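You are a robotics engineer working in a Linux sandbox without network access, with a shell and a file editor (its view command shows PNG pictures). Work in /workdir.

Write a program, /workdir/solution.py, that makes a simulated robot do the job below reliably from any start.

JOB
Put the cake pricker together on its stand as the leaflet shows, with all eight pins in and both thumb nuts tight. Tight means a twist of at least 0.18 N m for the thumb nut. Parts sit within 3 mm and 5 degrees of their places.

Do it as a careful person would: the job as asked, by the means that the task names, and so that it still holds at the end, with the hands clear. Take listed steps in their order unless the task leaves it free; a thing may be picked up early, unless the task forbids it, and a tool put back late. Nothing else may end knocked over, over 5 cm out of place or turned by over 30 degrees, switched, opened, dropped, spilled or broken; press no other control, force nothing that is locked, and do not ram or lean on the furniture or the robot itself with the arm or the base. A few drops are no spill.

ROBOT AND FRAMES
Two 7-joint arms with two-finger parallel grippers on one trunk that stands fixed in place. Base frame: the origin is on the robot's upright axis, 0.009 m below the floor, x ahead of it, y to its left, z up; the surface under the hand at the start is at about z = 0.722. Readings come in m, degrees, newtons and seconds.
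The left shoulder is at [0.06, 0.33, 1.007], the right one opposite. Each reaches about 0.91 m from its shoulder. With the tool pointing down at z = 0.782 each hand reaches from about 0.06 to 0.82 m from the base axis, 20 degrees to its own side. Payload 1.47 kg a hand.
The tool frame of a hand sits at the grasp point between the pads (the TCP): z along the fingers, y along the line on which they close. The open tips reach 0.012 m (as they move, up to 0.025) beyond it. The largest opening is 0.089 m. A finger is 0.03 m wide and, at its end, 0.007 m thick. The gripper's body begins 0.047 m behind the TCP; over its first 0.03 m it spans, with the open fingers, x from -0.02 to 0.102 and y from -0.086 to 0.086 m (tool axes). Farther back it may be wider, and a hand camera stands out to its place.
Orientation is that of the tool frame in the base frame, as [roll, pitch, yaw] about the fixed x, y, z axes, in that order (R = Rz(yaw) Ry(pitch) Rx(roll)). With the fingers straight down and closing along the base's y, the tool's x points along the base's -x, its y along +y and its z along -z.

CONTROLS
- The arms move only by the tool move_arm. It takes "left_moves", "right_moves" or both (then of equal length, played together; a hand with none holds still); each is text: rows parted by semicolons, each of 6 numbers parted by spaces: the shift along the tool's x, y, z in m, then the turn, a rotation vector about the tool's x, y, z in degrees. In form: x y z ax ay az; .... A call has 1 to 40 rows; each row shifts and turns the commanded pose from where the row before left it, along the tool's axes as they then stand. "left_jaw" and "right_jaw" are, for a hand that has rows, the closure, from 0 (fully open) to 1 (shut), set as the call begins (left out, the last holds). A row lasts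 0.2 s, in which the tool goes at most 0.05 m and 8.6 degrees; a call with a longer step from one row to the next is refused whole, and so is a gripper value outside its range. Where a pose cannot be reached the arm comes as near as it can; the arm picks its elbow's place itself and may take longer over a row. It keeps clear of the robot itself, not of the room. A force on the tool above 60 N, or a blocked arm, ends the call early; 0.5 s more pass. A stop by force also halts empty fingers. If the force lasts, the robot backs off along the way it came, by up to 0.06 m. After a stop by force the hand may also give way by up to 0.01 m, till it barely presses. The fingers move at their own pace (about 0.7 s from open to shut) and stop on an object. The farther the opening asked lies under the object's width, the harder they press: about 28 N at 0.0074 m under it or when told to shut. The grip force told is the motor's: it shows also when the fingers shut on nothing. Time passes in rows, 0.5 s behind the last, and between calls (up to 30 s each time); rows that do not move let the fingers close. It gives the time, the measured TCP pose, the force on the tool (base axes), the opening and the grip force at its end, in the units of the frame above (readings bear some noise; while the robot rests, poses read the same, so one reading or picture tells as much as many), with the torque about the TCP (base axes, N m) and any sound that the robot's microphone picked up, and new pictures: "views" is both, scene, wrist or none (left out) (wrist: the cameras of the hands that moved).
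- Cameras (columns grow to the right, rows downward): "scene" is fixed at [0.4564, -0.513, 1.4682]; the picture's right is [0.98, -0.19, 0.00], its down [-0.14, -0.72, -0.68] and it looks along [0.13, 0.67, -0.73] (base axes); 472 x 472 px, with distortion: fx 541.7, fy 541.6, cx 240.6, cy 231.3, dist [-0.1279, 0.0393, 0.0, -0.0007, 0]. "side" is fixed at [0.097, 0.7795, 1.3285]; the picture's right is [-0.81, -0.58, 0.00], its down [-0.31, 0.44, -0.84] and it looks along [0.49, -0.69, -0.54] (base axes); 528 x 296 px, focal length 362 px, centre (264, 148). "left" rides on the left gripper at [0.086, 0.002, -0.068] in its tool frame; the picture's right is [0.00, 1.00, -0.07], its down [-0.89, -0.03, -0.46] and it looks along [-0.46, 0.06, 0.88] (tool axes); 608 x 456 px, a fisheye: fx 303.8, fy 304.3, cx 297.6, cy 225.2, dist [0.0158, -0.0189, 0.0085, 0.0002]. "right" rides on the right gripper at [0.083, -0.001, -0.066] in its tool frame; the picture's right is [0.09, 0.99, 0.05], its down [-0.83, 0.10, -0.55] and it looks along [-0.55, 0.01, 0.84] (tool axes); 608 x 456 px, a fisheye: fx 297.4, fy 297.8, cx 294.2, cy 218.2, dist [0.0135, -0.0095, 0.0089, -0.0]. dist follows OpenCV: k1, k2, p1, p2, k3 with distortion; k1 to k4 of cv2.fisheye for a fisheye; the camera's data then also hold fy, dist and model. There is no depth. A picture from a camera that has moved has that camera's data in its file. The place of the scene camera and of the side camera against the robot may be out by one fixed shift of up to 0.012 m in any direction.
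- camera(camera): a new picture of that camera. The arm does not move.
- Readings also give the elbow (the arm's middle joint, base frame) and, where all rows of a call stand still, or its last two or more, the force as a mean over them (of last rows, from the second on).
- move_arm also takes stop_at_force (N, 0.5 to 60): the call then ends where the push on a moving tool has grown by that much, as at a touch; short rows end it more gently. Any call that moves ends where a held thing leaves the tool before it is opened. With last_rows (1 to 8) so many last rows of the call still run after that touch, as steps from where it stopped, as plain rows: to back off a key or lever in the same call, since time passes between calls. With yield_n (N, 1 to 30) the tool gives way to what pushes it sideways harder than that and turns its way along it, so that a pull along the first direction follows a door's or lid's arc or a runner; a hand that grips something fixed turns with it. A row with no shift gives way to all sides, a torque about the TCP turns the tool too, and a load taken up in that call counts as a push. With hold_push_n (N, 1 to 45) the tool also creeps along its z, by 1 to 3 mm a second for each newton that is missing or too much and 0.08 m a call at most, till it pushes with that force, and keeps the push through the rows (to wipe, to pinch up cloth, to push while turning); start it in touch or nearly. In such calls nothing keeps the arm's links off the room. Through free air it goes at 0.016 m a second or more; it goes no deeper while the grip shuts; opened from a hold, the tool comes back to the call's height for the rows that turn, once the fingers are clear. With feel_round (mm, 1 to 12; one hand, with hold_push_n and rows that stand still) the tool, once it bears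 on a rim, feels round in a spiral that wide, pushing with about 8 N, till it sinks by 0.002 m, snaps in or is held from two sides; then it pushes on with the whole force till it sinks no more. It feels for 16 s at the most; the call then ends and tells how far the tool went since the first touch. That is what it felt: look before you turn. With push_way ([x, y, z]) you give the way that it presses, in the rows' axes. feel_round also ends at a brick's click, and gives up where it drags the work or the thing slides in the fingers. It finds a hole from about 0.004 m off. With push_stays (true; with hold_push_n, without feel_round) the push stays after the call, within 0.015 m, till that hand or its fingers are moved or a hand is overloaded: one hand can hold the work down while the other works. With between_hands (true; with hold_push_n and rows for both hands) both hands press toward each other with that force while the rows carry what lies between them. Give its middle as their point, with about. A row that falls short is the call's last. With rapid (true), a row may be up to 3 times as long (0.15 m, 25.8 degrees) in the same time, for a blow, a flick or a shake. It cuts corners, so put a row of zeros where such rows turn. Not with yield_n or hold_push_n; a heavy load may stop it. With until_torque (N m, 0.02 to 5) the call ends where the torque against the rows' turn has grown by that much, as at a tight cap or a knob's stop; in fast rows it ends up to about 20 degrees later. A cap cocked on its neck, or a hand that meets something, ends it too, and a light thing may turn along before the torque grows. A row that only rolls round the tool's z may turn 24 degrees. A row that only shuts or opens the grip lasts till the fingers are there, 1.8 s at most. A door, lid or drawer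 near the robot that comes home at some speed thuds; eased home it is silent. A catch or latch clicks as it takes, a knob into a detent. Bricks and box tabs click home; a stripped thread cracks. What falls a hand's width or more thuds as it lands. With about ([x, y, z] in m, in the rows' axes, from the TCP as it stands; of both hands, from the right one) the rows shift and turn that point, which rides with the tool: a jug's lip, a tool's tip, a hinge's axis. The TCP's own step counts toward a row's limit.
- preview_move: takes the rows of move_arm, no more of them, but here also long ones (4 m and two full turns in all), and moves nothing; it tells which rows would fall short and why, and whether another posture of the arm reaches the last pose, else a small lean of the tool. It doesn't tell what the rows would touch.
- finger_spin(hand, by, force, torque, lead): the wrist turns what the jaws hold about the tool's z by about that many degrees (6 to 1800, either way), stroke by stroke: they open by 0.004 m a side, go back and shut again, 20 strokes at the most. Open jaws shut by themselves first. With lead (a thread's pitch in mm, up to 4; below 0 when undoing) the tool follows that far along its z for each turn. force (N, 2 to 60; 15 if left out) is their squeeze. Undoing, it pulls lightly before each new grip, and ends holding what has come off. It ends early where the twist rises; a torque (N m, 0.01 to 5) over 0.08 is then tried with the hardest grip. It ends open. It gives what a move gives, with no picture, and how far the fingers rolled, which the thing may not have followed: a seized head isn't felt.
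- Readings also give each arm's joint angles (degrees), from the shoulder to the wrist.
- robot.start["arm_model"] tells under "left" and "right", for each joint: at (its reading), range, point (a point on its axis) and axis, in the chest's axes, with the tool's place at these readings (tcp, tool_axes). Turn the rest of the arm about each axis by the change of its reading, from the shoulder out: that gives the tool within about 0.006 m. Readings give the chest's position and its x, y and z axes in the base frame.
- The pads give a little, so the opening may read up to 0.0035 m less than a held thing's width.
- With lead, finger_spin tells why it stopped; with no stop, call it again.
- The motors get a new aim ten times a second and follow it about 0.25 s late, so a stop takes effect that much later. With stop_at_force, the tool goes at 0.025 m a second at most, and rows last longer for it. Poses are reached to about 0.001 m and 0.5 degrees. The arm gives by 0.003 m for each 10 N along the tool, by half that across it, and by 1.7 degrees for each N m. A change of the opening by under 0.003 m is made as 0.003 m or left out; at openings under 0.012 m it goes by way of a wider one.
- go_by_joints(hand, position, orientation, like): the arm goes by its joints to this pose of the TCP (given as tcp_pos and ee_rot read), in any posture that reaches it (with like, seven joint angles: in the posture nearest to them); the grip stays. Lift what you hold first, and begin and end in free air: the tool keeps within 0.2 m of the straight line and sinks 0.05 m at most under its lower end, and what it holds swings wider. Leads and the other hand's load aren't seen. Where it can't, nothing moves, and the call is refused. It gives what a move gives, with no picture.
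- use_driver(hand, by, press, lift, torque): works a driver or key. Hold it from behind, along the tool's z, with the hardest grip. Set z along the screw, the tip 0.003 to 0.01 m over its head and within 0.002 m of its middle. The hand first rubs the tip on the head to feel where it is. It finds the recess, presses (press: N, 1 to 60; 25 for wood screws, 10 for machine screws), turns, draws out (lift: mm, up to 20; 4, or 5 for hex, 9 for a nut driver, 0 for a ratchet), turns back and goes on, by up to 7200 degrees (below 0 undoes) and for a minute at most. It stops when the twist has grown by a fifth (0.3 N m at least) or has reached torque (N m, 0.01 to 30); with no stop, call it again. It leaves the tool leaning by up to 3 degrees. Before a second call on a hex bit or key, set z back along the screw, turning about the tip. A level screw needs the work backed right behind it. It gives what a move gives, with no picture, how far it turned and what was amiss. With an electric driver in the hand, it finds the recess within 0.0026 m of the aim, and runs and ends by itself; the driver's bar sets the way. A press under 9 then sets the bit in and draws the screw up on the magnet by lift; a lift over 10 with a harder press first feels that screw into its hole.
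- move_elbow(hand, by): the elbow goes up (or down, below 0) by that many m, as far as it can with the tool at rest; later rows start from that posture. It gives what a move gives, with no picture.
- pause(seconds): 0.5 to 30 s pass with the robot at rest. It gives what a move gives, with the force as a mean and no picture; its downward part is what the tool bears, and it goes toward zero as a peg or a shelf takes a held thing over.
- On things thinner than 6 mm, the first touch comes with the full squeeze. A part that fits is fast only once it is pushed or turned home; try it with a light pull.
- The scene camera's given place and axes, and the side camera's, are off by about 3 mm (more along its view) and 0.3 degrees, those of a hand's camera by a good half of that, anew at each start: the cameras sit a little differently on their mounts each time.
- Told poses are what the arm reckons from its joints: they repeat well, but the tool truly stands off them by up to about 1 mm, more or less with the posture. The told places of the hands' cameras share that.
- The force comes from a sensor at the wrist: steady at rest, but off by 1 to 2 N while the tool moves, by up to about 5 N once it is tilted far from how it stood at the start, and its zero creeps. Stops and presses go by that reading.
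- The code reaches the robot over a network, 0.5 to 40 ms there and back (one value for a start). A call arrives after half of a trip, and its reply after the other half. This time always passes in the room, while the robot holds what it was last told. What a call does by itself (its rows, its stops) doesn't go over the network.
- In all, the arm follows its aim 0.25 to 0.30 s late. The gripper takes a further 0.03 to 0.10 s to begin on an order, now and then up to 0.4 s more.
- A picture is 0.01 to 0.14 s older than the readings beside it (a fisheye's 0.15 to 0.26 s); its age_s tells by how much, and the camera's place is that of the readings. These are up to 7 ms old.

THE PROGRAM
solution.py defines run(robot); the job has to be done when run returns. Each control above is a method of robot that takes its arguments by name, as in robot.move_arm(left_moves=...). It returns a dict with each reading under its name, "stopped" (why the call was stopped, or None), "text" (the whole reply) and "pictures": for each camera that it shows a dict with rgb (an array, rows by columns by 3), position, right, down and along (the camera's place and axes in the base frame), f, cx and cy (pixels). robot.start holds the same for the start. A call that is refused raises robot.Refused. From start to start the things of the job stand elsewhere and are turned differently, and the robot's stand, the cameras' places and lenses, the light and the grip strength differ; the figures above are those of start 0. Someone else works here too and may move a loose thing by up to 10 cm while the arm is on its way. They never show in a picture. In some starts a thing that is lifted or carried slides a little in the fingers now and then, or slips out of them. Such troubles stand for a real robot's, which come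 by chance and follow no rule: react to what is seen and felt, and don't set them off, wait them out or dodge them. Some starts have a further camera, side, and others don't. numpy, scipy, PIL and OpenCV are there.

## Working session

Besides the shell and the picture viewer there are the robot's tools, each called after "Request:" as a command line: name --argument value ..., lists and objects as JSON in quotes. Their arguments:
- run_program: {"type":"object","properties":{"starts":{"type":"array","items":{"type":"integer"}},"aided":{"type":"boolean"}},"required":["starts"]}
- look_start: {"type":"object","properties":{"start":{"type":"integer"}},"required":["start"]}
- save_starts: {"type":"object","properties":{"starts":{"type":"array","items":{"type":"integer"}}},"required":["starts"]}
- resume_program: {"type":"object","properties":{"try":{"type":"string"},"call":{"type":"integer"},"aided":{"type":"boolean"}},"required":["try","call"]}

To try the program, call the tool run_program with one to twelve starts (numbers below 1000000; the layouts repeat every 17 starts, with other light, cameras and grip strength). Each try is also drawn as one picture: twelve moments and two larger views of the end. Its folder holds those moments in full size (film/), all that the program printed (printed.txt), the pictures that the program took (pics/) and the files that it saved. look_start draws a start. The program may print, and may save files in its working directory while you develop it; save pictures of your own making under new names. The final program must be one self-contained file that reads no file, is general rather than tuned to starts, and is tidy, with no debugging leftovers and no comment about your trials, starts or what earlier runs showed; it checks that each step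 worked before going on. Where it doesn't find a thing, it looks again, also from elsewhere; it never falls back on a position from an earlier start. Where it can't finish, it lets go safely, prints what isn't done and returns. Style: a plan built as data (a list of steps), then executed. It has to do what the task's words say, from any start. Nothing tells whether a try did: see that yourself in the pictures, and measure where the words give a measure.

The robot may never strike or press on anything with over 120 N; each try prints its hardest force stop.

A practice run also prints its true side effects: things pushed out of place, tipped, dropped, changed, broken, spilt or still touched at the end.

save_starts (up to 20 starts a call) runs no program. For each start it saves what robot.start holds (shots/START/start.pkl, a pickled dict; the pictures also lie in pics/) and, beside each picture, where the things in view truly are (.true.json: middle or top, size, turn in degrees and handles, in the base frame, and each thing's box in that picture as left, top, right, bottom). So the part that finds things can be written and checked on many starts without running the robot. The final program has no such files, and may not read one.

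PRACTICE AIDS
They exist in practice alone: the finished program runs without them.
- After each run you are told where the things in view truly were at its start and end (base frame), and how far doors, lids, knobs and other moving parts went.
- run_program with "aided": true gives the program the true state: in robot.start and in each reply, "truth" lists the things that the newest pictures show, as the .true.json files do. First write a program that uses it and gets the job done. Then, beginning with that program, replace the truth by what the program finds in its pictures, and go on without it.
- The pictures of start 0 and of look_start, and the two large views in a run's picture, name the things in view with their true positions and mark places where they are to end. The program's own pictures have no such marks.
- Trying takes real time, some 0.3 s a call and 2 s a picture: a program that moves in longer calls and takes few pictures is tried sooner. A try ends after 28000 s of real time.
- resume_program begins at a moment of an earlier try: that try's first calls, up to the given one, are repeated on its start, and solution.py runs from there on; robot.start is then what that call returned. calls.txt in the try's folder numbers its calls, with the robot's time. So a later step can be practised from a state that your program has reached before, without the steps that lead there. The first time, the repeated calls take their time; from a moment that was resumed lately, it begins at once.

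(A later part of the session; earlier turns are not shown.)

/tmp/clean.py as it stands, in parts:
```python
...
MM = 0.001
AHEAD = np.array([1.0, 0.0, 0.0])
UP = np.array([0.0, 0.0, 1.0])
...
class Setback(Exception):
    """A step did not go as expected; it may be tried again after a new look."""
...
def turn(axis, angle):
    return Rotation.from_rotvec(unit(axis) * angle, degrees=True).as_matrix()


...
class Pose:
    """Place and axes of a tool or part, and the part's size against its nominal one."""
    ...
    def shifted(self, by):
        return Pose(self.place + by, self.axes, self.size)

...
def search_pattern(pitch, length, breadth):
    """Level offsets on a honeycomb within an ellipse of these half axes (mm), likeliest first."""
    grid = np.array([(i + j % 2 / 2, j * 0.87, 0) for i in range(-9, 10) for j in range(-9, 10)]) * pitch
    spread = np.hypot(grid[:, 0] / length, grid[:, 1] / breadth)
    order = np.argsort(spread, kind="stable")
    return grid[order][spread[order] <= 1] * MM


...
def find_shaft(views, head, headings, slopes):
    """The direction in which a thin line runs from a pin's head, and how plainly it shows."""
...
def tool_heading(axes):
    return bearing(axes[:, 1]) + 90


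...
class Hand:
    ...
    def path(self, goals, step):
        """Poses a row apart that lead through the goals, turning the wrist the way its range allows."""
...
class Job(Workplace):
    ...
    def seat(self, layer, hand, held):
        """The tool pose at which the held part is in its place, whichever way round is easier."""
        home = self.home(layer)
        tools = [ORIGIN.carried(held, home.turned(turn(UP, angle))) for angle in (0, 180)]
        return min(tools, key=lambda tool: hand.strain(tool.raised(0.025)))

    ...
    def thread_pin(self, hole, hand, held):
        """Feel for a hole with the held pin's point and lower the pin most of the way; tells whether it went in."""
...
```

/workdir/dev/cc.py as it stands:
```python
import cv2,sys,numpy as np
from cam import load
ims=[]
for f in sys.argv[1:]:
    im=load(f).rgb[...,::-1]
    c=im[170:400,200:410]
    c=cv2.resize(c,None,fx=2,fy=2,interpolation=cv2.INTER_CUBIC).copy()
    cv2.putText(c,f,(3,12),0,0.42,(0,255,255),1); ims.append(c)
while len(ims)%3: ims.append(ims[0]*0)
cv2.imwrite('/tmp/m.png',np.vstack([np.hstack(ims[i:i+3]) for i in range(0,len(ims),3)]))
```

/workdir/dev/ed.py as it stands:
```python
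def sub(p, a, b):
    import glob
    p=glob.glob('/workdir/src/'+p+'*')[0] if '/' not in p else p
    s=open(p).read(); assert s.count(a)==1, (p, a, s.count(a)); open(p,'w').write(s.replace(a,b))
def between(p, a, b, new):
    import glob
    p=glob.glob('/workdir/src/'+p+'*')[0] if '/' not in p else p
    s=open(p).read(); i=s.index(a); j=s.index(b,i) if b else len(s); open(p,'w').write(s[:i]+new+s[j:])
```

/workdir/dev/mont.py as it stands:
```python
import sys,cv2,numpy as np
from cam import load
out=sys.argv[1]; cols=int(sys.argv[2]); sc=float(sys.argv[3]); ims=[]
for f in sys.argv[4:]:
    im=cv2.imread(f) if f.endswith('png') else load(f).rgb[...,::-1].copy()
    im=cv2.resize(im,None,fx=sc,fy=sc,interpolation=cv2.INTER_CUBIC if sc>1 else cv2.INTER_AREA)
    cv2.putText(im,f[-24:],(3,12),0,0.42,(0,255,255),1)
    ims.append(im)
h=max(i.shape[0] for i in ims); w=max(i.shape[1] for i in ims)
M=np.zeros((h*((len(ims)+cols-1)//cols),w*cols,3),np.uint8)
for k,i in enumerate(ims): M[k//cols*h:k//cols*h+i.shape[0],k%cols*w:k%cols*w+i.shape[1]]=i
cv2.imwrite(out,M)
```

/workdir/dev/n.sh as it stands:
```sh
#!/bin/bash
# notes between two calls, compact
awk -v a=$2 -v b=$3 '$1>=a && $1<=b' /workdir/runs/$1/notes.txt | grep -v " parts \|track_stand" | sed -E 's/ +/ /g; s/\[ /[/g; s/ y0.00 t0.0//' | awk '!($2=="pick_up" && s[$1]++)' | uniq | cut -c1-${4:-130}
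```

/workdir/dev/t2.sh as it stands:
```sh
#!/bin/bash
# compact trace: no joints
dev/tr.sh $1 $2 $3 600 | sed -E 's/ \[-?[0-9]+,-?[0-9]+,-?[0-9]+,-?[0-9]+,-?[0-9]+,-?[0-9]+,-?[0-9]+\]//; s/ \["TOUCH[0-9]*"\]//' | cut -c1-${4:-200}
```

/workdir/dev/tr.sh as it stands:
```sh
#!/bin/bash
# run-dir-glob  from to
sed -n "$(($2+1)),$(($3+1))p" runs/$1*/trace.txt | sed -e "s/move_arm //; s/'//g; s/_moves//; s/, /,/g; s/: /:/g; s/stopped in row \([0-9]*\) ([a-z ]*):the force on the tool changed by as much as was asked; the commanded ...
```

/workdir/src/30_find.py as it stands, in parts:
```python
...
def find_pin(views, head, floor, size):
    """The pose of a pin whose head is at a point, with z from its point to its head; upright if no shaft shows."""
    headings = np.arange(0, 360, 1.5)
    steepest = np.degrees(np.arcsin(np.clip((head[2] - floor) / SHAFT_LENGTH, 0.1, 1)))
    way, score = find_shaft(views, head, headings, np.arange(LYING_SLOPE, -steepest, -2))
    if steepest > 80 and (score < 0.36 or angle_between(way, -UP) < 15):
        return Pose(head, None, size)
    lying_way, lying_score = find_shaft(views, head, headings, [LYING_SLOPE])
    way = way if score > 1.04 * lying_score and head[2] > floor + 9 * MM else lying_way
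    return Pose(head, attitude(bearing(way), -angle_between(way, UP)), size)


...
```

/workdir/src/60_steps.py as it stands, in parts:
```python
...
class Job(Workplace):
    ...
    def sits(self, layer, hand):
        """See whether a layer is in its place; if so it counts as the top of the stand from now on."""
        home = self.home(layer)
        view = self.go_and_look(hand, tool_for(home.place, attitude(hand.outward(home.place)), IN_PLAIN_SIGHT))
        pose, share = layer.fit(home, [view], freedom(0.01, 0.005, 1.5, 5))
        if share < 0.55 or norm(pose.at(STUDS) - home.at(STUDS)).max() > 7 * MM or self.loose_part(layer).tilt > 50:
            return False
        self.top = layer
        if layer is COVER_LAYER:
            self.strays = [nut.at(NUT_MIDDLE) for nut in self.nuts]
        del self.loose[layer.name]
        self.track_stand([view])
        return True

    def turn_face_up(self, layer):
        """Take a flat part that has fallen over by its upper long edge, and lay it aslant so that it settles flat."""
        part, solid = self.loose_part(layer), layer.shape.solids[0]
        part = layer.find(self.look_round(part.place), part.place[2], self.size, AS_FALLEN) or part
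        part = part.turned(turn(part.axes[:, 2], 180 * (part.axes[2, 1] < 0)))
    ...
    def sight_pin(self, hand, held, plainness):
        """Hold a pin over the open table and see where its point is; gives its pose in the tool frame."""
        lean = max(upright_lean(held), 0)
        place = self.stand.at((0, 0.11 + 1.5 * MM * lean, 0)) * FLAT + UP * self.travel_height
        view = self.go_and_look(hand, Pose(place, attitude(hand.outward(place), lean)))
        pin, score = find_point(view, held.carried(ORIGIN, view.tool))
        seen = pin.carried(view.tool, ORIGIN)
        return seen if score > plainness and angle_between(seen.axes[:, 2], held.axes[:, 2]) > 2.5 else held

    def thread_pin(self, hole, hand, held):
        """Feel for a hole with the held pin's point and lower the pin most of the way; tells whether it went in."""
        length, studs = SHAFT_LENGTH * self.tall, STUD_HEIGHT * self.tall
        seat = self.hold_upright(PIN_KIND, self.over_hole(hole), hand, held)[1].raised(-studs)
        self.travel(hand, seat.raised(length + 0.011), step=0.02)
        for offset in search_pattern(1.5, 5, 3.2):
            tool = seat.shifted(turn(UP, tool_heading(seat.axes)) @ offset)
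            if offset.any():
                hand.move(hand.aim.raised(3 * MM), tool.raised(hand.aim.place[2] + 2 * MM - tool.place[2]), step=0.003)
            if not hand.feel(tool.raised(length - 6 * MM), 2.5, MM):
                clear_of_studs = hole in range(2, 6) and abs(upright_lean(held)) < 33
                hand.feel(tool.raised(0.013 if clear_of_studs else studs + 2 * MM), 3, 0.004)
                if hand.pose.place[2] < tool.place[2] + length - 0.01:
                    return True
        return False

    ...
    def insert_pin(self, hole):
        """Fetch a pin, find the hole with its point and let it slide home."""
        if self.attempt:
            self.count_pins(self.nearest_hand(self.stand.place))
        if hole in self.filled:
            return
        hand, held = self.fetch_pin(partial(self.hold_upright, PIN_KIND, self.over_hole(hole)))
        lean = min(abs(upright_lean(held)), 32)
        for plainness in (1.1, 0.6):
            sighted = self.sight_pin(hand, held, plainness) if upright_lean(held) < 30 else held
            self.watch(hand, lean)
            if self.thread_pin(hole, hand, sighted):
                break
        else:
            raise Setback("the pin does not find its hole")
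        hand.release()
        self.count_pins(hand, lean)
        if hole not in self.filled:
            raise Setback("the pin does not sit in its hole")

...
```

```bash
cd /workdir; grep -H "point *lean *-[2-9][0-9]" runs/*/notes.txt | sed -E 's/ +/ /g'; dev/t2.sh 053_start63 252 266 170; dev/n.sh 053_start63 204 256 140
```

```text
runs/039_start27/notes.txt:78 point lean -68.9 -> -47.1 side -1.9 q0.58
runs/039_start27/notes.txt:151 point lean -37.2 -> -48.3 side -0.7 q0.94
runs/051_start42/notes.txt:186 point lean -53.2 -> -51.7 side -0.7 q0.86
runs/053_start58/notes.txt:210 point lean -37.2 -> -51.6 side -1.0 q0.84
runs/053_start58/notes.txt:262 point lean -37.2 -> -53.5 side -0.7 q0.74
runs/053_start63/notes.txt:184 point lean -37.2 -> -43.6 side -5.4 q0.13
runs/053_start63/notes.txt:255 point lean -53.2 -> -69.8 side -0.3 q0.80
252 {left:3} 653.6 [0.5438,0.0671,0.7347] [179.8,-32.0,-126.1] [-0.6,-0.3,-0.2] [0.04,-0.06,0.03] 0.0204 0.1  
253 {left:3,left_jaw:1.0} 654.9 [0.5438,0.0671,0.7347] [179.8,-32.0,-126.0] [-0.6,-0.4,0.2] [0.09,-0.08,0.02] 0.0096 28.2  
254 {left:7} 656.8 [0.5438,0.0667,0.7913] [179.8,-32.0,-126.1] [-0.5,-0.6,-0.3] [0.09,-0.05,0.0] 0.0096 27.8  
255 {left:23,V} 662.0 [0.5333,0.135,0.8941] [179.8,0.1,-22.6] [-0.2,0.0,0.0] [0.01,-0.05,-0.01] 0.0096 28.3  
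256 {left:9,V} 664.4 [0.5404,0.186,0.8754] [179.9,-32.2,-16.8] [-0.1,0.1,-0.1] [-0.01,0.01,0.02] 0.0096 28.0  
257 {left:36} 672.3 [0.603,0.1046,0.8339] [-179.8,53.1,-155.9] [0.0,0.5,0.1] [-0.05,0.04,-0.05] 0.0096 28.1  
258 {left:20,saf:2.5} 676.9 [0.6034,0.1049,0.8163] [-179.8,53.1,-155.8] [-0.1,0.4,0.3] [-0.06,0.05,-0.03] 0.0096 27.9  
259 {left:6,saf:3} 678.6 [0.6033,0.1048,0.8029] [-179.8,53.1,-155.9] [0.2,0.3,0.1] [-0.04,0.06,-0.02] 0.0096 27.8  
260 {left:3,left_jaw:0.802} 679.9 [0.6033,0.1048,0.8029] [-179.8,53.1,-155.8] [0.1,0.4,0.1] [-0.04,0.03,-0.02] 0.0177 0.1  
261 {left:6} 681.6 [0.5626,0.0866,0.8357] [-179.9,53.1,-155.9] [0.2,0.5,0.2] [-0.06,0.06,-0.05] 0.0177 0.2  
262 {left:35,left_jaw:0.0,V} 689.2 [0.5402,0.1862,0.8753] [179.7,-31.9,-16.7] [-0.1,0.1,0.0] [-0.01,0.02,0.02] 0.0888 0.0  
263 {left:11,left_jaw:0.0,V} 692.1 [0.594,0.1695,0.8845] [179.7,-0.2,-16.8] [-0.5,0.0,0.4] [0.02,-0.09,0.0] 0.0888 0.1  
264 {left:14,left_jaw:0.384,V} 696.3 [0.6721,0.4048,0.8283] [178.7,0.5,12.0] [-0.2,-0.1,-0.1] [0.04,-0.03,0.0] 0.0549 0.0  
265 {left:3} 697.5 [0.6728,0.4026,0.8031] [180.0,0.0,12.1] [-0.5,0.2,0.1] [-0.01,-0.08,0.0] 0.0543 0.0  
266 {left:14,saf:3} 700.9 [0.6729,0.4029,0.7678] [180.0,0.0,12.1] [-0.2,-0.1,0.1] [0.03,-0.04,0.0] 0.0543 0.1  
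204 shaft [541.7 64.9 712.4] h-126.0 s-6.8 q0.783
204 shaft [541.7 64.9 712.4] h-126.0 s-4.8 q0.781
204 grasp c59 [541.7 64.9 712.4] y54.00 t85.2 right h74 l-16
210 pick_up [540.7 67.9 711.2] y54.00 t85.2 d [-1. 3.1 -1.2] q1.00
213 pick_up [540.1 65.9 709.3] y54.00 t85.2 d [-0.5 -2. 0. ] q1.00
215 FAILED put pin 4 into the front row
225 stock True table 0.7062 [631.1 159.1 761.1] y103.16 t0.0 0 [[542, 68, 712]] 2
233 stock True table 0.7062 [631.2 159.4 761.1] y103.17 t0.0 0 [[542, 67, 712]] 2
241 stock True table 0.7062 [631.1 159.5 761. ] y103.14 t0.0 0 [[542, 67, 712]] 2
246 shaft [541.4 64.6 710.4] h-126.0 s-4.8 q0.784
246 grasp c71 [541.4 64.6 710.4] y54.00 t85.2 left h234 l32
248 pick_up [541.6 64.2 712.2] y54.00 t85.2 d [0.2 -0.3 1.8] q1.00
251 pick_up [541.6 64.5 710.4] y54.00 t85.2 d [0.1 0.1 0. ] q1.00
255 point lean -53.2 -> -69.8 side -0.3 q0.80
```

```bash
cd /workdir; dev/n.sh 053_start56 8 50 150; dev/t2.sh 053_start56 14 26 210; python3 dev/mont.py /tmp/m.png 2 1 53_56:17 53_56:18 53_56:23 2>&1 | tail -1
```

```text
11 measure_stand [646.7 298.6 756.9] y99.54 t0.0 d [-0.6 -0.8 1. ] q0.97
11 measure_stand [646.4 298.3 757. ] y99.46 t0.0 d [-0.3 -0.2 0.2] q0.99
11 stock True table 0.6990 [646.7 298.6 756.9] y99.54 t0.0 8 [] 2
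11 STEP 1 put the pin plate on the stand
12 fetch_flat plate [564.7 557.3 727.2] y75.82 t0.3 d [-0.1 -1.5 -0.4] q1.00
12 fetch_flat plate [564.7 557.4 727.1] y75.81 t0.0 d [-0. 0.1 -0.1] q1.00
17 check_load plate [564.4 557.6 885.4] y75.87 t0.1 d [-0.5 -0.5 -0.1] q1.00
18 check_load plate [563.1 288.4 814.4] y-50.58 t0.4 d [0. -0.1 -0.2] q1.00
23 sits plate [647.2 298.6 771.5] y100.28 t4.2 d [-0.2 0.2 5.4] q1.00
23 FAILED put the pin plate on the stand
32 stock True table 0.6990 [647.4 298.4 758.1] y100.06 t0.0 8 [] 2
41 stock True table 0.6990 [647.4 298.4 758.1] y100.06 t0.0 8 [] 2
50 stock True table 0.6990 [647.4 298.4 758.1] y100.06 t0.0 8 [] 2
14 {left:14,saf:3} 42.1 [0.5599,0.5391,0.7399] [179.9,-0.1,75.9] [0.3,-0.2,0.3] [0.04,0.05,0.01] 0.064 0.2  
15 {left:3,left_jaw:1.0} 43.4 [0.5599,0.5391,0.74] [179.8,-0.1,75.9] [0.1,0.0,1.0] [-0.16,0.12,0.0] 0.0519 28.2  
16 {left:7} 45.4 [0.5599,0.5395,0.7992] [180.0,0.1,75.9] [0.4,0.1,-1.8] [-0.05,0.06,-0.01] 0.0519 28.3  
17 {left:6,V} 47.1 [0.5601,0.5399,0.8984] [180.0,0.1,75.9] [0.0,-0.1,-1.5] [-0.02,0.01,0.01] 0.0519 27.3  
18 {left:21,V} 52.0 [0.5513,0.3024,0.8276] [180.0,0.3,-50.5] [0.1,0.1,-1.6] [0.01,0.03,0.01] 0.0519 27.4  
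19 {left:9} 54.5 [0.6444,0.3168,0.7971] [179.9,-0.1,-79.6] [0.2,0.0,-1.6] [0.02,0.05,0.0] 0.0519 28.1  
20 {left:22,saf:6} 57.4 [0.6441,0.3162,0.7836] [179.8,-0.3,-79.6] [-0.6,-0.2,0.8] [0.22,-0.04,0.05] 0.0519 28.3 TOUCH12
21 {left:3,left_jaw:0.327} 59.2 [0.6442,0.3161,0.7837] [179.5,0.1,-79.6] [-0.2,-0.1,0.2] [0.01,-0.03,0.01] 0.0596 0.1  
22 {left:6} 61.0 [0.6445,0.3163,0.8385] [179.5,0.1,-79.6] [0.0,-0.2,0.0] [0.02,0.0,0.0] 0.0601 0.0  
23 {left:17,V} 64.9 [0.6082,0.3009,0.8831] [-179.9,0.2,-3.4] [-0.1,-0.3,0.1] [0.04,-0.01,0.01] 0.0596 0.1  
24 {left:13} 68.1 [0.4007,0.5601,0.9802] [-179.8,-0.3,33.8] [0.0,-0.2,-0.3] [0.03,0.0,0.01] 0.0601 0.1  
25 move_elbow {hand:left,by:0.3} 69.0 [0.401,0.56,0.9801] [-179.8,-0.3,33.8] [0.1,-0.1,-0.1] [0.01,0.02,0.01] 0.0601 0.0  [left hand out of reach,approached as far as the arm can:row 1]
26 {right:10,right_jaw:0.0,V} 71.5 [0.5695,-0.3186,0.968] [-180.0,-27.8,1.0] [0.5,-0.9,0.2] [0.1,0.03,0.06] 0.0888 0.1  
```

```bash
cd /workdir/dev; python3 - <<'EOF'
from ed import *
sub('30','''    if steepest > 80 and (score''','''    if find_shaft(views, head, headings[::20], (87, 90))[1] > max(score, 0.4):
        return Pose(head, turn(AHEAD, 180), size)
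    if steepest > 80 and (score''')
sub('60','held.axes[:, 2]) > 2.5 else held','held.axes[:, 2]) > 3.5 else held')
sub('60','def thread_pin(self, hole, hand, held):','def thread_pin(self, hole, hand, held, offsets):')
sub('60','''        for offset in search_pattern(1.5, 5, 3.2):
            tool = seat.shifted(turn(UP, tool_heading(seat.axes)) @ offset)
''','''        for offset in offsets:
            tool = seat.shifted(turn(UP, tool_heading(seat.axes)) @ (offset + 0.4 * MM * AHEAD))
''')
sub('60','''                    return True
        return False

    def over_hole''','''                    return True
            if not hand.holds:
                raise Setback("the pin has slipped from the fingers")
        return False

    def over_hole''')
sub('60','''        for plainness in (1.1, 0.6):
''','''        for plainness, spread in ((1.1, 3.2), (1.1, 5), (0.6, 5)):
''')
sub('60','self.thread_pin(hole, hand, sighted):','self.thread_pin(hole, hand, sighted, search_pattern(1.5, spread, 0.64 * spread)):')
EOF
cd ..; cat dev/build.sh; cat dev/mkres.py | head -40; python3 - <<'EOF'
import sys; sys.path.insert(0,'/workdir/dev')
from lib import *
print(search_pattern(1.5,3.2,3.2*.64)[:,:2]*1000, len(search_pattern(1.5,5,3.2)))
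EOF
grep -n STEP runs/053_start63/notes.txt | tr -s ' ' | tr '\n' ';'; sed -n '140,160p' runs/053_start63/calls.txt | cut -c1-100
```

```text
#!/bin/bash
# build.sh [RESUME tuple] [UPTO]
cd /workdir; (cat src/*.py dev/shim.py; echo; echo "RESUME = ${1:-None}; UPTO = ${2:-99}"; cat dev/shim2.py $3) > solution.py; python3 -m pyflakes solution.py 2>/dev/null; python3 -c "import ast;ast.parse(open('solution.py').read())"
import sys; sys.path.insert(0,'/workdir/dev')
from lib import *
R=Run(sys.argv[1]); st=R.L[0][2]
print('ARM=',json.loads(json.dumps(st['arm_model'],default=lambda a:np.array(a).tolist())))
print('CAL=',{h:[a.tolist() for a in c] for h,c in R.cal.items()})
[[ 0.    0.  ]
 [-1.5   0.  ]
 [ 1.5   0.  ]
 [-0.75 -1.3 ]
 [-0.75  1.3 ]
 [ 0.75 -1.3 ]
 [ 0.75  1.3 ]
 [-3.    0.  ]
 [ 3.    0.  ]
 [-2.25 -1.3 ]
 [-2.25  1.3 ]
 [ 2.25 -1.3 ]
 [ 2.25  1.3 ]] 25
1:0 STEP 0 find the parts;6:11 STEP 1 put the pin plate on the stand;14:23 STEP 2 put pin 1 into the back row;20:36 STEP 3 put pin 2 into the back row;26:49 STEP 4 put pin 3 into the back row;32:63 STEP 5 put pin 4 into the back row;38:76 STEP 6 put pin 1 into the front row;44:93 STEP 7 put pin 2 into the front row;50:107 STEP 8 put pin 3 into the front row;56:122 STEP 9 put pin 4 into the front row;117:262 STEP 10 see that all eight pins are in;119:263 STEP 11 put the cover on the pins;127:275 STEP 12 screw on thumb nut 1;141:312 STEP 13 screw on thumb nut 2;155:350 STEP 14 tighten thumb nut 1;158:371 STEP 15 tighten thumb nut 2;161:394 STEP 16 take the hands clear;140 332.4 s move_arm
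141 334.9 s move_arm
142 337.7 s move_arm
143 338.6 s move_elbow
144 341.7 s move_arm
145 343.9 s move_arm
146 355.5 s move_arm
147 356.3 s move_elbow
148 360.1 s move_arm
149 362.6 s move_arm
150 365.0 s move_arm
151 365.9 s move_elbow
152 367.8 s move_arm
153 370.4 s move_arm
154 385.1 s move_arm
155 388.4 s move_arm
156 390.1 s move_arm
157 391.3 s move_arm
158 393.0 s move_arm
159 397.1 s move_arm
160 398.4 s move_arm
```

```bash
cd /workdir; cat dev/shim2.py; dev/t2.sh 053_start63 122 137 190
```

```text
# ---- dev only: per-step snapshots, resume, fit notes
_carry = carry_out
_notes = open('notes.txt', 'w')
def _note(*a): print(_LOG._n, *a, file=_notes, flush=True)
def _p(p): return '%s y%.2f t%.1f' % (np.round(p.place * 1000, 1), p.heading, p.tilt) if p is not None else None
_state = {'k': 0}
def carry_out(job, step):
    k = _state['k']; _state['k'] += 1
    if RESUME:
        if k < RESUME[1]: return True
        if k == RESUME[1]:
            d, hands = _pickle.load(open(f'/workdir/runs/{RESUME[0]}/state{k}.pkl', 'rb'))
            def back(x):
                if isinstance(x, tuple) and x and isinstance(x[0], str) and x[0] == 'POSE': return Pose(*x[1:])
                if isinstance(x, tuple) and x and isinstance(x[0], str) and x[0] == 'LAYER': return [l for l in (STAND_LAYER, PLATE_LAYER, COVER_LAYER) if l.name == x[1]][0]
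                if isinstance(x, dict): return {a: back(b) for a, b in x.items()}
                if isinstance(x, (list, tuple)): return type(x)(back(b) for b in x)
                return x
            job.__dict__.update(back(d))
            for s, (m, g) in hands.items(): job.hands[s].mount, job.hands[s].gains = m, g
    def plain(x):
        if isinstance(x, Pose): return ('POSE', x.place, x.axes, x.size)
        if isinstance(x, Layer): return ('LAYER', x.name)
        if isinstance(x, dict): return {a: plain(b) for a, b in x.items()}
        if isinstance(x, list): return [plain(b) for b in x]
        if isinstance(x, tuple): return tuple(plain(b) for b in x)
        return x
    _pickle.dump((plain({a: b for a, b in job.__dict__.items() if a not in ('hands', 'tried')}), {s: (h.mount, h.gains) for s, h in job.hands.items()}), open(f'state{k}.pkl', 'wb'))
    _note('STEP', k, step.title)
    if k >= UPTO: return True
    return _carry(job, step)
_succeeds = succeeds
def succeeds(title, action, *a):
    def loud(*a):
        try: action(*a)
        except Setback: raise
        except Exception:
            import traceback; print('FAULT', traceback.format_exc()[-700:]); raise
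    ok = _succeeds(title, loud, *a)
    if not ok: print('   (call %d)' % _LOG._n); _note('FAILED', title)
    return ok
import sys as _sys
def _spy(f, name):
    def g(*a, **k):
        r = f(*a, **k); who = _sys._getframe(1).f_code.co_name
        if not who.startswith(('find_', '<')):
            guess = [x for x in a if isinstance(x, Pose)][0]
            _note('  ', who, name, _p(r[0]), 'd', np.round((r[0].place - guess.place) * 1000, 1), 'q%.2f' % r[1])
        return r
    return g
STAND_LAYER = STAND_LAYER._replace(fit=_spy(STAND_LAYER.fit, 'stand'))
PLATE_LAYER = PLATE_LAYER._replace(fit=_spy(PLATE_LAYER.fit, 'plate'))
COVER_LAYER = COVER_LAYER._replace(fit=_spy(COVER_LAYER.fit, 'cover'))
fit_outline = _spy(fit_outline, '')
_stock, _choose = Job.take_stock, Job.choose_grasp
def _take_stock(j, *a):
    r = _stock(j, *a); _note('stock', r, 'table %.4f' % j.table, _p(j.stand), len(j.pins), np.round(np.multiply(j.strays, 1000)).astype(int).tolist(), len(j.nuts)); _note('parts', np.round(j.size, 3), [_p(p) for p in j.loose.values()], [_p(p) for p in j.nuts], _p(j.block)); return r
def _choose_grasp(j, *a):
    c, r = _choose(j, *a)
    _note('   grasp', 'c%.0f' % c, *((_p(r.part), r.hand.side, 'h%.0f l%.0f' % (r.heading, r.lean)) if r else ())); return c, r
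Job.take_stock, Job.choose_grasp = _take_stock, _choose_grasp
_shaft = find_shaft
def find_shaft(*a):
    r = _shaft(*a); _note('   shaft', np.round(a[1] * 1000, 1), 'h%.1f s%.1f q%.3f' % (bearing(r[0]), 90 - angle_between(r[0], UP), r[1])); return r

_point = find_point
def find_point(view, pin):
    r = _point(view, pin); a = r[0].axes[:, 2] @ view.tool.axes; b = pin.axes[:, 2] @ view.tool.axes
    _note('   point', 'lean %.1f -> %.1f side %.1f q%.2f' % (np.degrees(np.arctan2(b[0], -b[2])), np.degrees(np.arctan2(a[0], -a[2])), np.degrees(a[1]), r[1])); return r
_fallen = find_fallen_nut
def find_fallen_nut(views, middle, size):
    r = _fallen(views, middle, size); _note('   lump', np.round(middle * 1000), r and 't%.0f h%.0f' % (r.tilt, bearing(r.axes[:, 2]))); return r
122 {right:7,right_jaw:0.0,V} 288.3 [0.5877,0.1244,0.8784] [179.9,-7.8,40.6] [0.0,-0.1,0.0] [0.01,0.0,-0.02] 0.0888 0.0  
123 {right:14,right_jaw:0.764,V} 291.8 [0.6265,-0.1269,0.8278] [179.9,-3.9,20.0] [0.0,-0.2,0.1] [0.02,0.01,-0.02] 0.0207 0.0  
124 {right:3} 293.0 [0.6409,-0.1213,0.8055] [179.9,-3.9,20.0] [0.4,-0.2,0.3] [0.02,0.07,-0.02] 0.0207 0.2  
125 {right:8,saf:3} 295.1 [0.6408,-0.1212,0.7895] [179.9,-3.9,20.0] [0.2,-0.2,0.2] [0.02,0.04,-0.01] 0.0207 0.0  
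126 {right:3,right_jaw:1.0} 296.5 [0.6409,-0.1212,0.7896] [179.9,-3.9,20.0] [0.2,-0.3,0.5] [0.05,0.02,-0.02] 0.0096 27.3  
127 {right:7} 298.4 [0.6415,-0.1208,0.8462] [179.9,-3.9,20.0] [0.2,-0.2,-0.1] [0.02,0.04,-0.02] 0.0096 27.8  
128 {right:13,V} 301.5 [0.5252,0.1361,0.8944] [179.8,-3.8,45.0] [0.0,-0.1,0.1] [0.01,0.0,-0.03] 0.0 22.9 stopped in row 13 (right hand):the held thing left the tool; the commanded pose is no
129 {right:20} 306.1 [0.3995,-0.5601,0.9873] [179.8,0.1,-34.0] [0.1,-0.1,0.2] [0.02,0.02,-0.02] 0.0 22.6  
130 move_elbow {hand:right,by:0.3} 306.9 [0.3996,-0.5599,0.9874] [179.8,0.1,-34.0] [0.0,-0.2,-0.1] [0.02,0.01,-0.02] 0.0 22.2  [right hand out of reach,approached as far as the arm can:row 1
131 {right:10,right_jaw:0.0,V} 309.5 [0.57,-0.32,0.9764] [-179.9,-27.9,0.2] [-0.2,-0.6,0.0] [0.06,-0.01,-0.01] 0.0888 0.1  
132 {right:9,right_jaw:0.0,V} 311.8 [0.6399,-0.0799,0.976] [179.8,-32.0,11.6] [-0.2,-0.8,-0.1] [0.09,-0.03,0.01] 0.0888 0.1  
133 {right:16} 315.6 [0.4,-0.5607,0.9879] [-180.0,-0.1,-34.3] [0.2,-0.2,0.1] [0.03,0.04,-0.02] 0.0888 0.0  
134 move_elbow {hand:right,by:0.3} 316.4 [0.4001,-0.5603,0.9878] [180.0,-0.1,-34.2] [0.1,-0.2,0.1] [0.03,0.03,-0.02] 0.0888 0.1  [right hand out of reach,approached as far as the arm can:row
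135 {left:9,left_jaw:0.0,V} 318.8 [0.5787,0.4795,0.9766] [180.0,-28.1,7.8] [-0.1,0.2,0.1] [-0.03,0.02,0.0] 0.0888 0.0  
136 {left:9,left_jaw:0.0,V} 321.1 [0.618,0.2195,0.9772] [-180.0,-32.3,-5.6] [0.3,0.5,0.0] [-0.07,0.07,-0.02] 0.0888 0.2  
137 {left:3,left_jaw:0.0,V} 322.3 [0.6195,0.2197,0.9763] [-180.0,-32.3,-5.6] [-0.1,0.3,0.0] [-0.04,0.03,0.0] 0.0888 0.0  
```

```bash
cd /workdir; dev/build.sh "('053_start63',9)" 11
```

```text
(no output)
```

Request:
resume_program --try "053_start63" --call 130

```text
start 63: the program ran to its end; ended at 754 s after 172 calls; force stops 0; side effects: none; picture: runs/054_start63/film.png
truly, at the start (base frame, m): pricker stand middle [0.631, 0.16, 0.738], turned -77.0 degrees; pin plate middle [0.567, 0.4, 0.74], turned -74.0 degrees; pricker pin middle [0.65, -0.048, 0.741], turned 51.0 degrees; pricker pin middle [0.646, -0.085, 0.741], turned -71.0 degrees; pricker pin middle [0.643, -0.121, 0.741], turned 6.0 degrees; pricker pin middle [0.64, -0.158, 0.741], turned -95.0 degrees; pricker pin middle [0.604, -0.044, 0.741], turned -95.0 degrees; pricker pin middle [0.585, -0.076, 0.741], turned -137.0 degrees; pricker pin middle [0.597, -0.117, 0.741], turned -95.0 degrees; pricker pin middle [0.594, -0.154, 0.741], turned -95.0 degrees; pricker cover middle [0.67, 0.404, 0.746], turned -77.0 degrees; thumb nut middle [0.665, -0.175, 0.719], turned 88.0 degrees; thumb nut middle [0.469, -0.096, 0.712], turned 166.0 degrees; pin board middle [0.617, -0.101, 0.732], turned -95.0 degrees; plate board middle [0.623, 0.403, 0.714], turned -103.0 degrees
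truly, at the end (base frame, m): pricker stand middle [0.631, 0.16, 0.738], turned -77.0 degrees; pin plate middle [0.631, 0.159, 0.775], turned -77.0 degrees; pricker pin middle [0.65, 0.149, 0.749], turned 41.0 degrees; pricker pin middle [0.613, 0.169, 0.749], turned -70.0 degrees; pricker pin middle [0.626, 0.115, 0.749], turned -2.0 degrees; pricker pin middle [0.619, 0.142, 0.749], turned -31.0 degrees; pricker pin middle [0.643, 0.176, 0.749], turned -90.0 degrees; pricker pin middle [0.638, 0.203, 0.749], turned -118.0 degrees; pricker pin middle [0.656, 0.123, 0.749], turned -92.0 degrees; pricker pin middle [0.607, 0.196, 0.749], turned -62.0 degrees; pricker cover middle [0.67, 0.404, 0.746], turned -77.0 degrees; thumb nut middle [0.665, -0.174, 0.719], turned 88.0 degrees; thumb nut middle [0.469, -0.096, 0.712], turned 166.0 degrees; plate board middle [0.623, 0.403, 0.714], turned -103.0 degrees; pricker leaflet middle [0.885, 0.143, 0.823], turned -85.0 degrees; pin board middle [0.617, -0.1, 0.732], turned -95.0 degrees
Could not put pin 4 into the front row: the pin is not where it was.
   (call 1)
Could not put pin 4 into the front row: the left hand did not reach its pose.
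   (call 41)
Could not put pin 4 into the front row: the left hand was stopped: stopped in row 17 (left hand): the held thing left the tool; the commanded pose is now the measured one.
   (call 121)
The cake pricker is put together.
```

```bash
cd /workdir; dev/n.sh 054_start63 1 172 130; dev/tr.sh 054_start63 24 46 330
```

```text
1 draw_pin [643.6 -120.8 766.1] d [0. 0. 0.] q0.00
1 FAILED put pin 4 into the front row
11 stock False table 0.7062 [631. 159.7 761.2] y103.12 t0.0 0 [] 2
19 stock False table 0.7062 [631.2 159.6 760.9] y103.21 t0.0 0 [] 2
28 stock True table 0.7062 [631.1 159.6 760.7] y103.18 t0.0 0 [[422, 314, 710]] 2
33 shaft [422. 312.3 709.8] h147.0 s-4.8 q0.328
33 shaft [422. 312.3 709.8] h0.0 s90.0 q0.698
33 grasp c700
33 grasp c319 [422. 312.3 709.8] y0.00 t180.0 left h-3 l52
41 FAILED put pin 4 into the front row
50 stock False table 0.7062 [631.2 159.3 760.9] y103.16 t0.0 0 [] 2
58 stock False table 0.7062 [631.3 159.6 760.9] y103.22 t0.0 0 [] 2
66 stock True table 0.7062 [631.2 159.6 760.8] y103.20 t0.0 0 [[422, 313, 710]] 2
71 shaft [421.5 312.2 709.4] h147.0 s-4.8 q0.324
71 shaft [421.5 312.2 709.4] h0.0 s90.0 q0.694
71 grasp c700
71 grasp c319 [421.5 312.2 709.4] y0.00 t180.0 left h47 l52
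73 pick_up [420.9 311.9 709.2] y0.00 t180.0 d [-0.6 -0.3 -0.2] q0.98
76 pick_up [421.1 311.9 708.2] y0.00 t180.0 d [0.1 0.1 0. ] q0.96
112 shaft [536.4 129.9 711.6] h43.5 s-4.8 q0.771
112 shaft [536.4 129.9 711.6] h60.0 s87.0 q0.273
112 shaft [536.4 129.9 711.6] h43.5 s-4.8 q0.771
112 grasp c62 [536.4 129.9 711.6] y-136.50 t85.2 left h44 l48
114 pick_up [535.6 130.2 710.1] y-136.50 t85.2 d [-0.8 0.3 -1.5] q0.96
117 pick_up [536. 130.4 708.8] y-136.50 t85.2 d [0.2 0.2 0. ] q0.96
121 FAILED put pin 4 into the front row
130 stock False table 0.7062 [631.9 159.4 760.6] y103.02 t0.0 0 [] 2
138 stock False table 0.7062 [631.9 159.4 760.7] y102.99 t0.0 0 [] 2
147 stock True table 0.7062 [632. 159.4 760.7] y103.00 t0.0 0 [[386, 143, 711]] 2
152 shaft [385.9 141.2 711.5] h-1.5 s-4.8 q0.702
152 shaft [385.9 141.2 711.5] h30.0 s87.0 q0.046
152 shaft [385.9 141.2 711.5] h-1.5 s-4.8 q0.702
152 grasp c39 [385.9 141.2 711.5] y178.50 t85.2 right h178 l-16
156 pick_up [384.1 141.3 710.8] y178.50 t85.2 d [-1.7 0. -0.7] q1.00
159 pick_up [385.6 141.4 709.5] y178.50 t85.2 d [1.4 -0. 0. ] q1.00
169 STEP 10 see that all eight pins are in
172 STEP 11 put the cover on the pins
172 STEP 12 screw on thumb nut 1
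172 STEP 13 screw on thumb nut 2
172 STEP 14 tighten thumb nut 1
172 STEP 15 tighten thumb nut 2
172 STEP 16 take the hands clear
24 {right:10,right_jaw:0.0,V} 375.6 [0.4501,-0.3002,0.9763] [179.8,-12.1,2.3] [0.0,-0.1,-0.1] [0.01,0.0,-0.04] 0.0885 0.1 [9,-24,-4,143,-3,50,5]  
25 {right:9} 378.0 [0.3996,-0.5605,0.9869] [180.0,-0.5,-34.0] [0.0,-0.5,0.0] [0.07,0.0,-0.03] 0.0885 0.0 [-10,-13,-22,127,-6,65,5]  
26 move_elbow {hand:right,by:0.3} 378.8 [0.3996,-0.5603,0.9869] [180.0,-0.5,-34.0] [0.0,-0.4,-0.1] [0.06,0.01,-0.03] 0.0885 0.1 [-10,-13,-22,127,-6,65,5]  [right hand out of reach,approached as far as the arm can:row 1]
27 {left:7,left_jaw:0.0,V} 380.7 [0.4492,0.4198,0.977] [-180.0,-11.9,6.5] [-0.2,0.2,0.0] [-0.04,-0.03,0.0] 0.0888 0.0 [-24,-23,10,141,7,50,-12]  
28 {left:10,left_jaw:0.0,V} 383.3 [0.4597,0.1396,0.9764] [-179.8,-11.9,-12.7] [0.0,0.0,0.0] [0.0,0.01,0.01] 0.0888 0.1 [-10,-16,34,133,9,49,7]  
29 {left:8,left_jaw:0.0,V} 398.2 [0.5935,0.1705,0.8857] [179.9,0.1,-16.5] [-0.4,0.0,0.2] [0.01,-0.06,0.01] 0.0888 0.0 [-10,24,31,103,-14,57,10]  
30 {left:13,left_jaw:0.0,V} 401.4 [0.4525,0.3818,0.8748] [-179.9,0.0,-2.5] [-0.3,0.1,0.1] [-0.02,-0.05,0.0] 0.0888 0.1 [-28,-7,20,140,3,46,-12]  
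31 {left:6,V} 403.1 [0.4465,0.2423,0.8747] [-179.9,0.0,-2.5] [-0.3,0.3,0.3] [-0.04,-0.05,-0.01] 0.0888 0.0 [-18,-7,31,140,5,46,6]  
32 {left:3,V} 404.3 [0.4465,0.2425,0.8748] [-179.9,0.0,-2.5] [-0.2,0.3,0.3] [-0.04,-0.03,0.0] 0.0888 0.2 [-18,-7,31,140,5,46,6]  
33 {left:6,V} 406.1 [0.452,0.3822,0.8745] [-179.9,0.0,-2.5] [-0.3,0.0,0.0] [0.01,-0.05,0.0] 0.0888 0.1 [-26,-7,18,140,3,46,-12]  
34 {left:14,left_jaw:0.764,V} 412.7 [0.3225,0.336,0.896] [-180.0,-29.2,-2.8] [0.3,0.0,-0.1] [-0.01,0.07,0.02] 0.0207 0.0 [46,-116,-62,181,-81,93,39]  [left hand out of reach,approached as far as the arm can:row 7 (row 7:joint 2,4 at its end (1 is at the shoulder); short by 0.019 m and 4.0 degrees)]
35 {left:5,left_jaw:0.764,V} 413.4 [0.3232,0.3359,0.8947] [-180.0,-29.1,-2.8] [0.0,0.3,0.1] [-0.03,0.03,-0.01] 0.0207 0.0 [46,-115,-62,181,-82,93,39]  [left hand out of reach,approached as far as the arm can:row 1 (row 1:joint 2,4 at its end (1 is at the shoulder); short by 0.03 m and 7.0 degrees)]
36 {left:5,left_jaw:0.764,V} 414.2 [0.3242,0.3355,0.8948] [179.8,-29.6,-2.7] [0.0,0.1,-0.3] [-0.03,0.0,0.01] 0.0207 0.0 [45,-116,-63,181,-82,92,39]  [left hand out of reach,approached as far as the arm can:row 1 (row 1:joint 2,4 at its end (1 is at the shoulder); short by 0.03 m and 8.0 degrees)]
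37 {left:11} 417.0 [0.3999,0.5596,0.9857] [-179.9,0.0,34.2] [-0.2,0.2,-0.1] [-0.03,-0.04,0.0] 0.0207 0.1 [66,-70,-63,121,-59,101,48]  
38 move_elbow {hand:left,by:0.3} 418.9 [0.3999,0.5592,0.9855] [-179.9,0.1,34.1] [-0.1,0.0,0.2] [0.01,-0.02,0.0] 0.0207 0.0 [2,-14,-33,126,-9,66,7]  [left hand out of reach,approached as far as the arm can:row 1]
39 {left:16,left_jaw:0.764,V} 421.5 [0.306,0.3759,0.9162] [-179.8,-30.3,5.6] [0.1,0.5,0.0] [-0.06,0.03,-0.03] 0.0207 0.0 [34,-115,-51,181,-70,91,36]  [left hand out of reach,approached as far as the arm can:row 8 (row 8:joint 2,4 at its end (1 is at the shoulder); short by 0.011 m and 2.0 degrees)]
40 {left:6,left_jaw:0.764,V} 422.3 [0.3067,0.3754,0.9166] [-179.8,-30.2,5.7] [0.1,0.2,0.1] [-0.02,0.05,-0.01] 0.0207 0.1 [35,-115,-51,181,-70,91,37]  [left hand out of reach,approached as far as the arm can:row 1 (row 1:joint 2,4 at its end (1 is at the shoulder); short by 0.031 m and 6.0 degrees)]
41 {left:6,left_jaw:0.764,V} 423.0 [0.3074,0.375,0.9156] [-179.8,-30.2,5.7] [0.0,0.4,0.1] [-0.06,0.03,-0.03] 0.0207 0.0 [35,-115,-52,181,-71,90,37]  [left hand out of reach,approached as far as the arm can:row 1 (row 1:joint 2,4 at its end (1 is at the shoulder); short by 0.031 m and 6.0 degrees)]
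42 {left:10} 425.6 [0.3996,0.5603,0.9864] [179.7,-0.2,33.9] [0.0,-0.1,0.0] [0.02,0.0,-0.01] 0.0207 0.1 [63,-66,-64,121,-56,97,46]  
43 move_elbow {hand:left,by:0.3} 427.4 [0.4001,0.5595,0.9868] [179.7,-0.1,33.8] [-0.1,0.2,0.2] [-0.04,-0.01,-0.02] 0.0207 0.1 [4,-15,-35,126,-9,66,7]  [left hand out of reach,approached as far as the arm can:row 1]
44 {right:10,right_jaw:0.0,V} 429.9 [0.5691,-0.3202,0.9766] [179.8,-28.3,0.6] [0.2,-0.8,0.4] [0.09,0.06,0.0] 0.0885 0.0 [7,-9,-6,136,-3,24,3]  
45 {right:9,right_jaw:0.0,V} 432.3 [0.6389,-0.0802,0.977] [179.7,-32.2,11.8] [0.1,-0.5,-0.4] [0.06,-0.02,-0.01] 0.0885 0.1 [19,12,6,113,-19,25,28]  
46 {right:16} 436.1 [0.4001,-0.5605,0.9869] [-180.0,-0.2,-34.1] [0.3,-0.6,-0.2] [0.08,0.05,-0.02] 0.0885 0.0 [-6,-14,-26,126,-6,66,5]  
```

```bash
cd /workdir; dev/t2.sh 054_start63 77 88 200;  dev/t2.sh 054_start63 100 108 200; python3 dev/cc.py 54_63:72 54_63:73; dev/t2.sh 054_start63 117 121 260
```

```text
77 {left:3} 532.0 [0.4137,0.3039,0.7311] [179.7,-52.4,47.6] [-0.3,0.8,0.4] [-0.12,0.01,-0.1] 0.0213 0.0  
78 {left:3,left_jaw:1.0} 533.3 [0.4137,0.3039,0.7311] [179.7,-52.4,47.6] [0.0,0.3,0.2] [-0.05,0.02,-0.04] 0.0099 28.0  
79 {left:7} 535.3 [0.4131,0.3035,0.7876] [179.8,-52.4,47.5] [0.0,0.4,0.2] [-0.07,0.02,-0.04] 0.0099 27.3  
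80 {left:23} 540.4 [0.5292,0.1417,0.7898] [180.0,31.6,31.1] [-0.4,-0.1,-0.4] [0.02,-0.05,0.0] 0.0099 27.8  
81 {left:3} 541.6 [0.529,0.1418,0.7918] [180.0,31.6,31.1] [-0.6,-0.2,-0.4] [0.04,-0.07,0.0] 0.0099 27.8  
82 {left:26,saf:3} 544.2 [0.5284,0.1412,0.7676] [180.0,31.2,31.3] [-1.0,-0.5,0.6] [0.1,-0.14,-0.01] 0.0099 27.7 TOUCH11
83 {left:3} 545.3 [0.5282,0.1414,0.7702] [179.9,32.5,30.8] [-1.2,-0.4,0.9] [0.09,-0.2,0.0] 0.0099 27.7  
84 {left:18,saf:3} 546.3 [0.5284,0.1416,0.7698] [179.9,32.3,31.0] [-0.8,-0.3,0.4] [0.08,-0.14,-0.01] 0.0099 27.7 TOUCH2
85 {left:3} 547.4 [0.5304,0.1421,0.7717] [179.9,32.5,31.0] [-0.6,-0.2,-0.1] [0.05,-0.07,-0.01] 0.0099 28.5  
86 {left:19,saf:3} 548.5 [0.5305,0.1414,0.7701] [-179.7,32.0,31.2] [-0.4,-0.6,0.3] [0.09,-0.12,-0.05] 0.0099 27.8 TOUCH3
87 {left:3} 549.6 [0.5278,0.1414,0.7713] [179.9,32.4,31.0] [-0.7,-0.1,-0.2] [0.04,-0.1,0.01] 0.0099 28.1  
88 {left:19,saf:3} 550.7 [0.528,0.141,0.7695] [-180.0,32.4,31.0] [-0.5,-0.4,-0.3] [0.06,-0.06,-0.01] 0.0099 27.6 TOUCH3
100 {left:19,saf:3} 563.9 [0.5308,0.1405,0.7697] [179.5,31.9,31.2] [-1.1,-0.3,0.2] [0.07,-0.16,0.01] 0.0099 28.2 TOUCH3
101 {left:3} 565.0 [0.5316,0.1432,0.7717] [-179.7,31.7,31.2] [-0.8,-0.3,-0.1] [0.06,-0.11,0.0] 0.0099 27.9  
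102 {left:19,saf:3} 566.0 [0.5317,0.1428,0.7701] [-179.7,31.7,31.2] [-1.0,-0.5,0.3] [0.11,-0.14,0.0] 0.0099 28.1 TOUCH2
103 {left:3} 567.2 [0.5292,0.1396,0.7721] [179.9,32.1,31.0] [-0.7,-0.2,-0.1] [0.05,-0.1,0.0] 0.0099 27.8  
104 {left:19,saf:3} 568.3 [0.5292,0.1393,0.7692] [180.0,32.0,31.0] [-0.6,-0.4,-0.1] [0.07,-0.07,-0.01] 0.0099 27.2 TOUCH3
105 {left:3} 569.5 [0.529,0.1437,0.7711] [-180.0,32.1,31.0] [-0.7,-0.4,0.1] [0.07,-0.12,0.0] 0.0099 28.1  
106 {left:19,saf:3} 570.5 [0.5291,0.1438,0.7699] [179.9,32.0,31.0] [-0.8,-0.2,0.1] [0.05,-0.14,0.01] 0.0099 27.7 TOUCH2
107 {left:3,left_jaw:0.799} 571.8 [0.5291,0.1438,0.77] [179.9,32.0,31.0] [-0.8,-0.2,-0.2] [0.04,-0.1,0.01] 0.0177 0.0  
108 {left:6} 573.5 [0.5546,0.1592,0.8169] [179.9,32.0,31.0] [-0.7,-0.4,0.0] [0.07,-0.09,-0.02] 0.0177 0.1  
117 {left:8,saf:3} 596.5 [0.5288,0.1248,0.7317] [-179.9,-47.7,43.5] [0.0,0.5,0.9] [-0.1,0.03,-0.04] 0.0213 0.1 TOUCH6
118 {left:3} 597.7 [0.5293,0.1231,0.7316] [-179.6,-48.1,43.3] [0.0,0.1,0.5] [-0.05,0.02,-0.01] 0.0213 0.2  
119 {left:3,left_jaw:1.0} 599.0 [0.5296,0.1242,0.7317] [-179.6,-48.1,43.3] [0.0,0.3,0.3] [-0.05,0.03,-0.02] 0.0096 27.4  
120 {left:7} 600.9 [0.5295,0.1231,0.788] [-179.6,-48.1,43.3] [0.0,0.5,0.2] [-0.07,0.02,-0.04] 0.0096 28.1  
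121 {left:21,V} 604.8 [0.5251,0.1251,0.8942] [-179.9,-6.3,-12.3] [-0.1,0.1,-0.1] [-0.03,-0.03,0.0] 0.0 21.6 stopped in row 17 (left hand):the held thing left the tool; the commanded pose is now the measured one [heard:thud,stopped in row 17 (left hand):the hel
```

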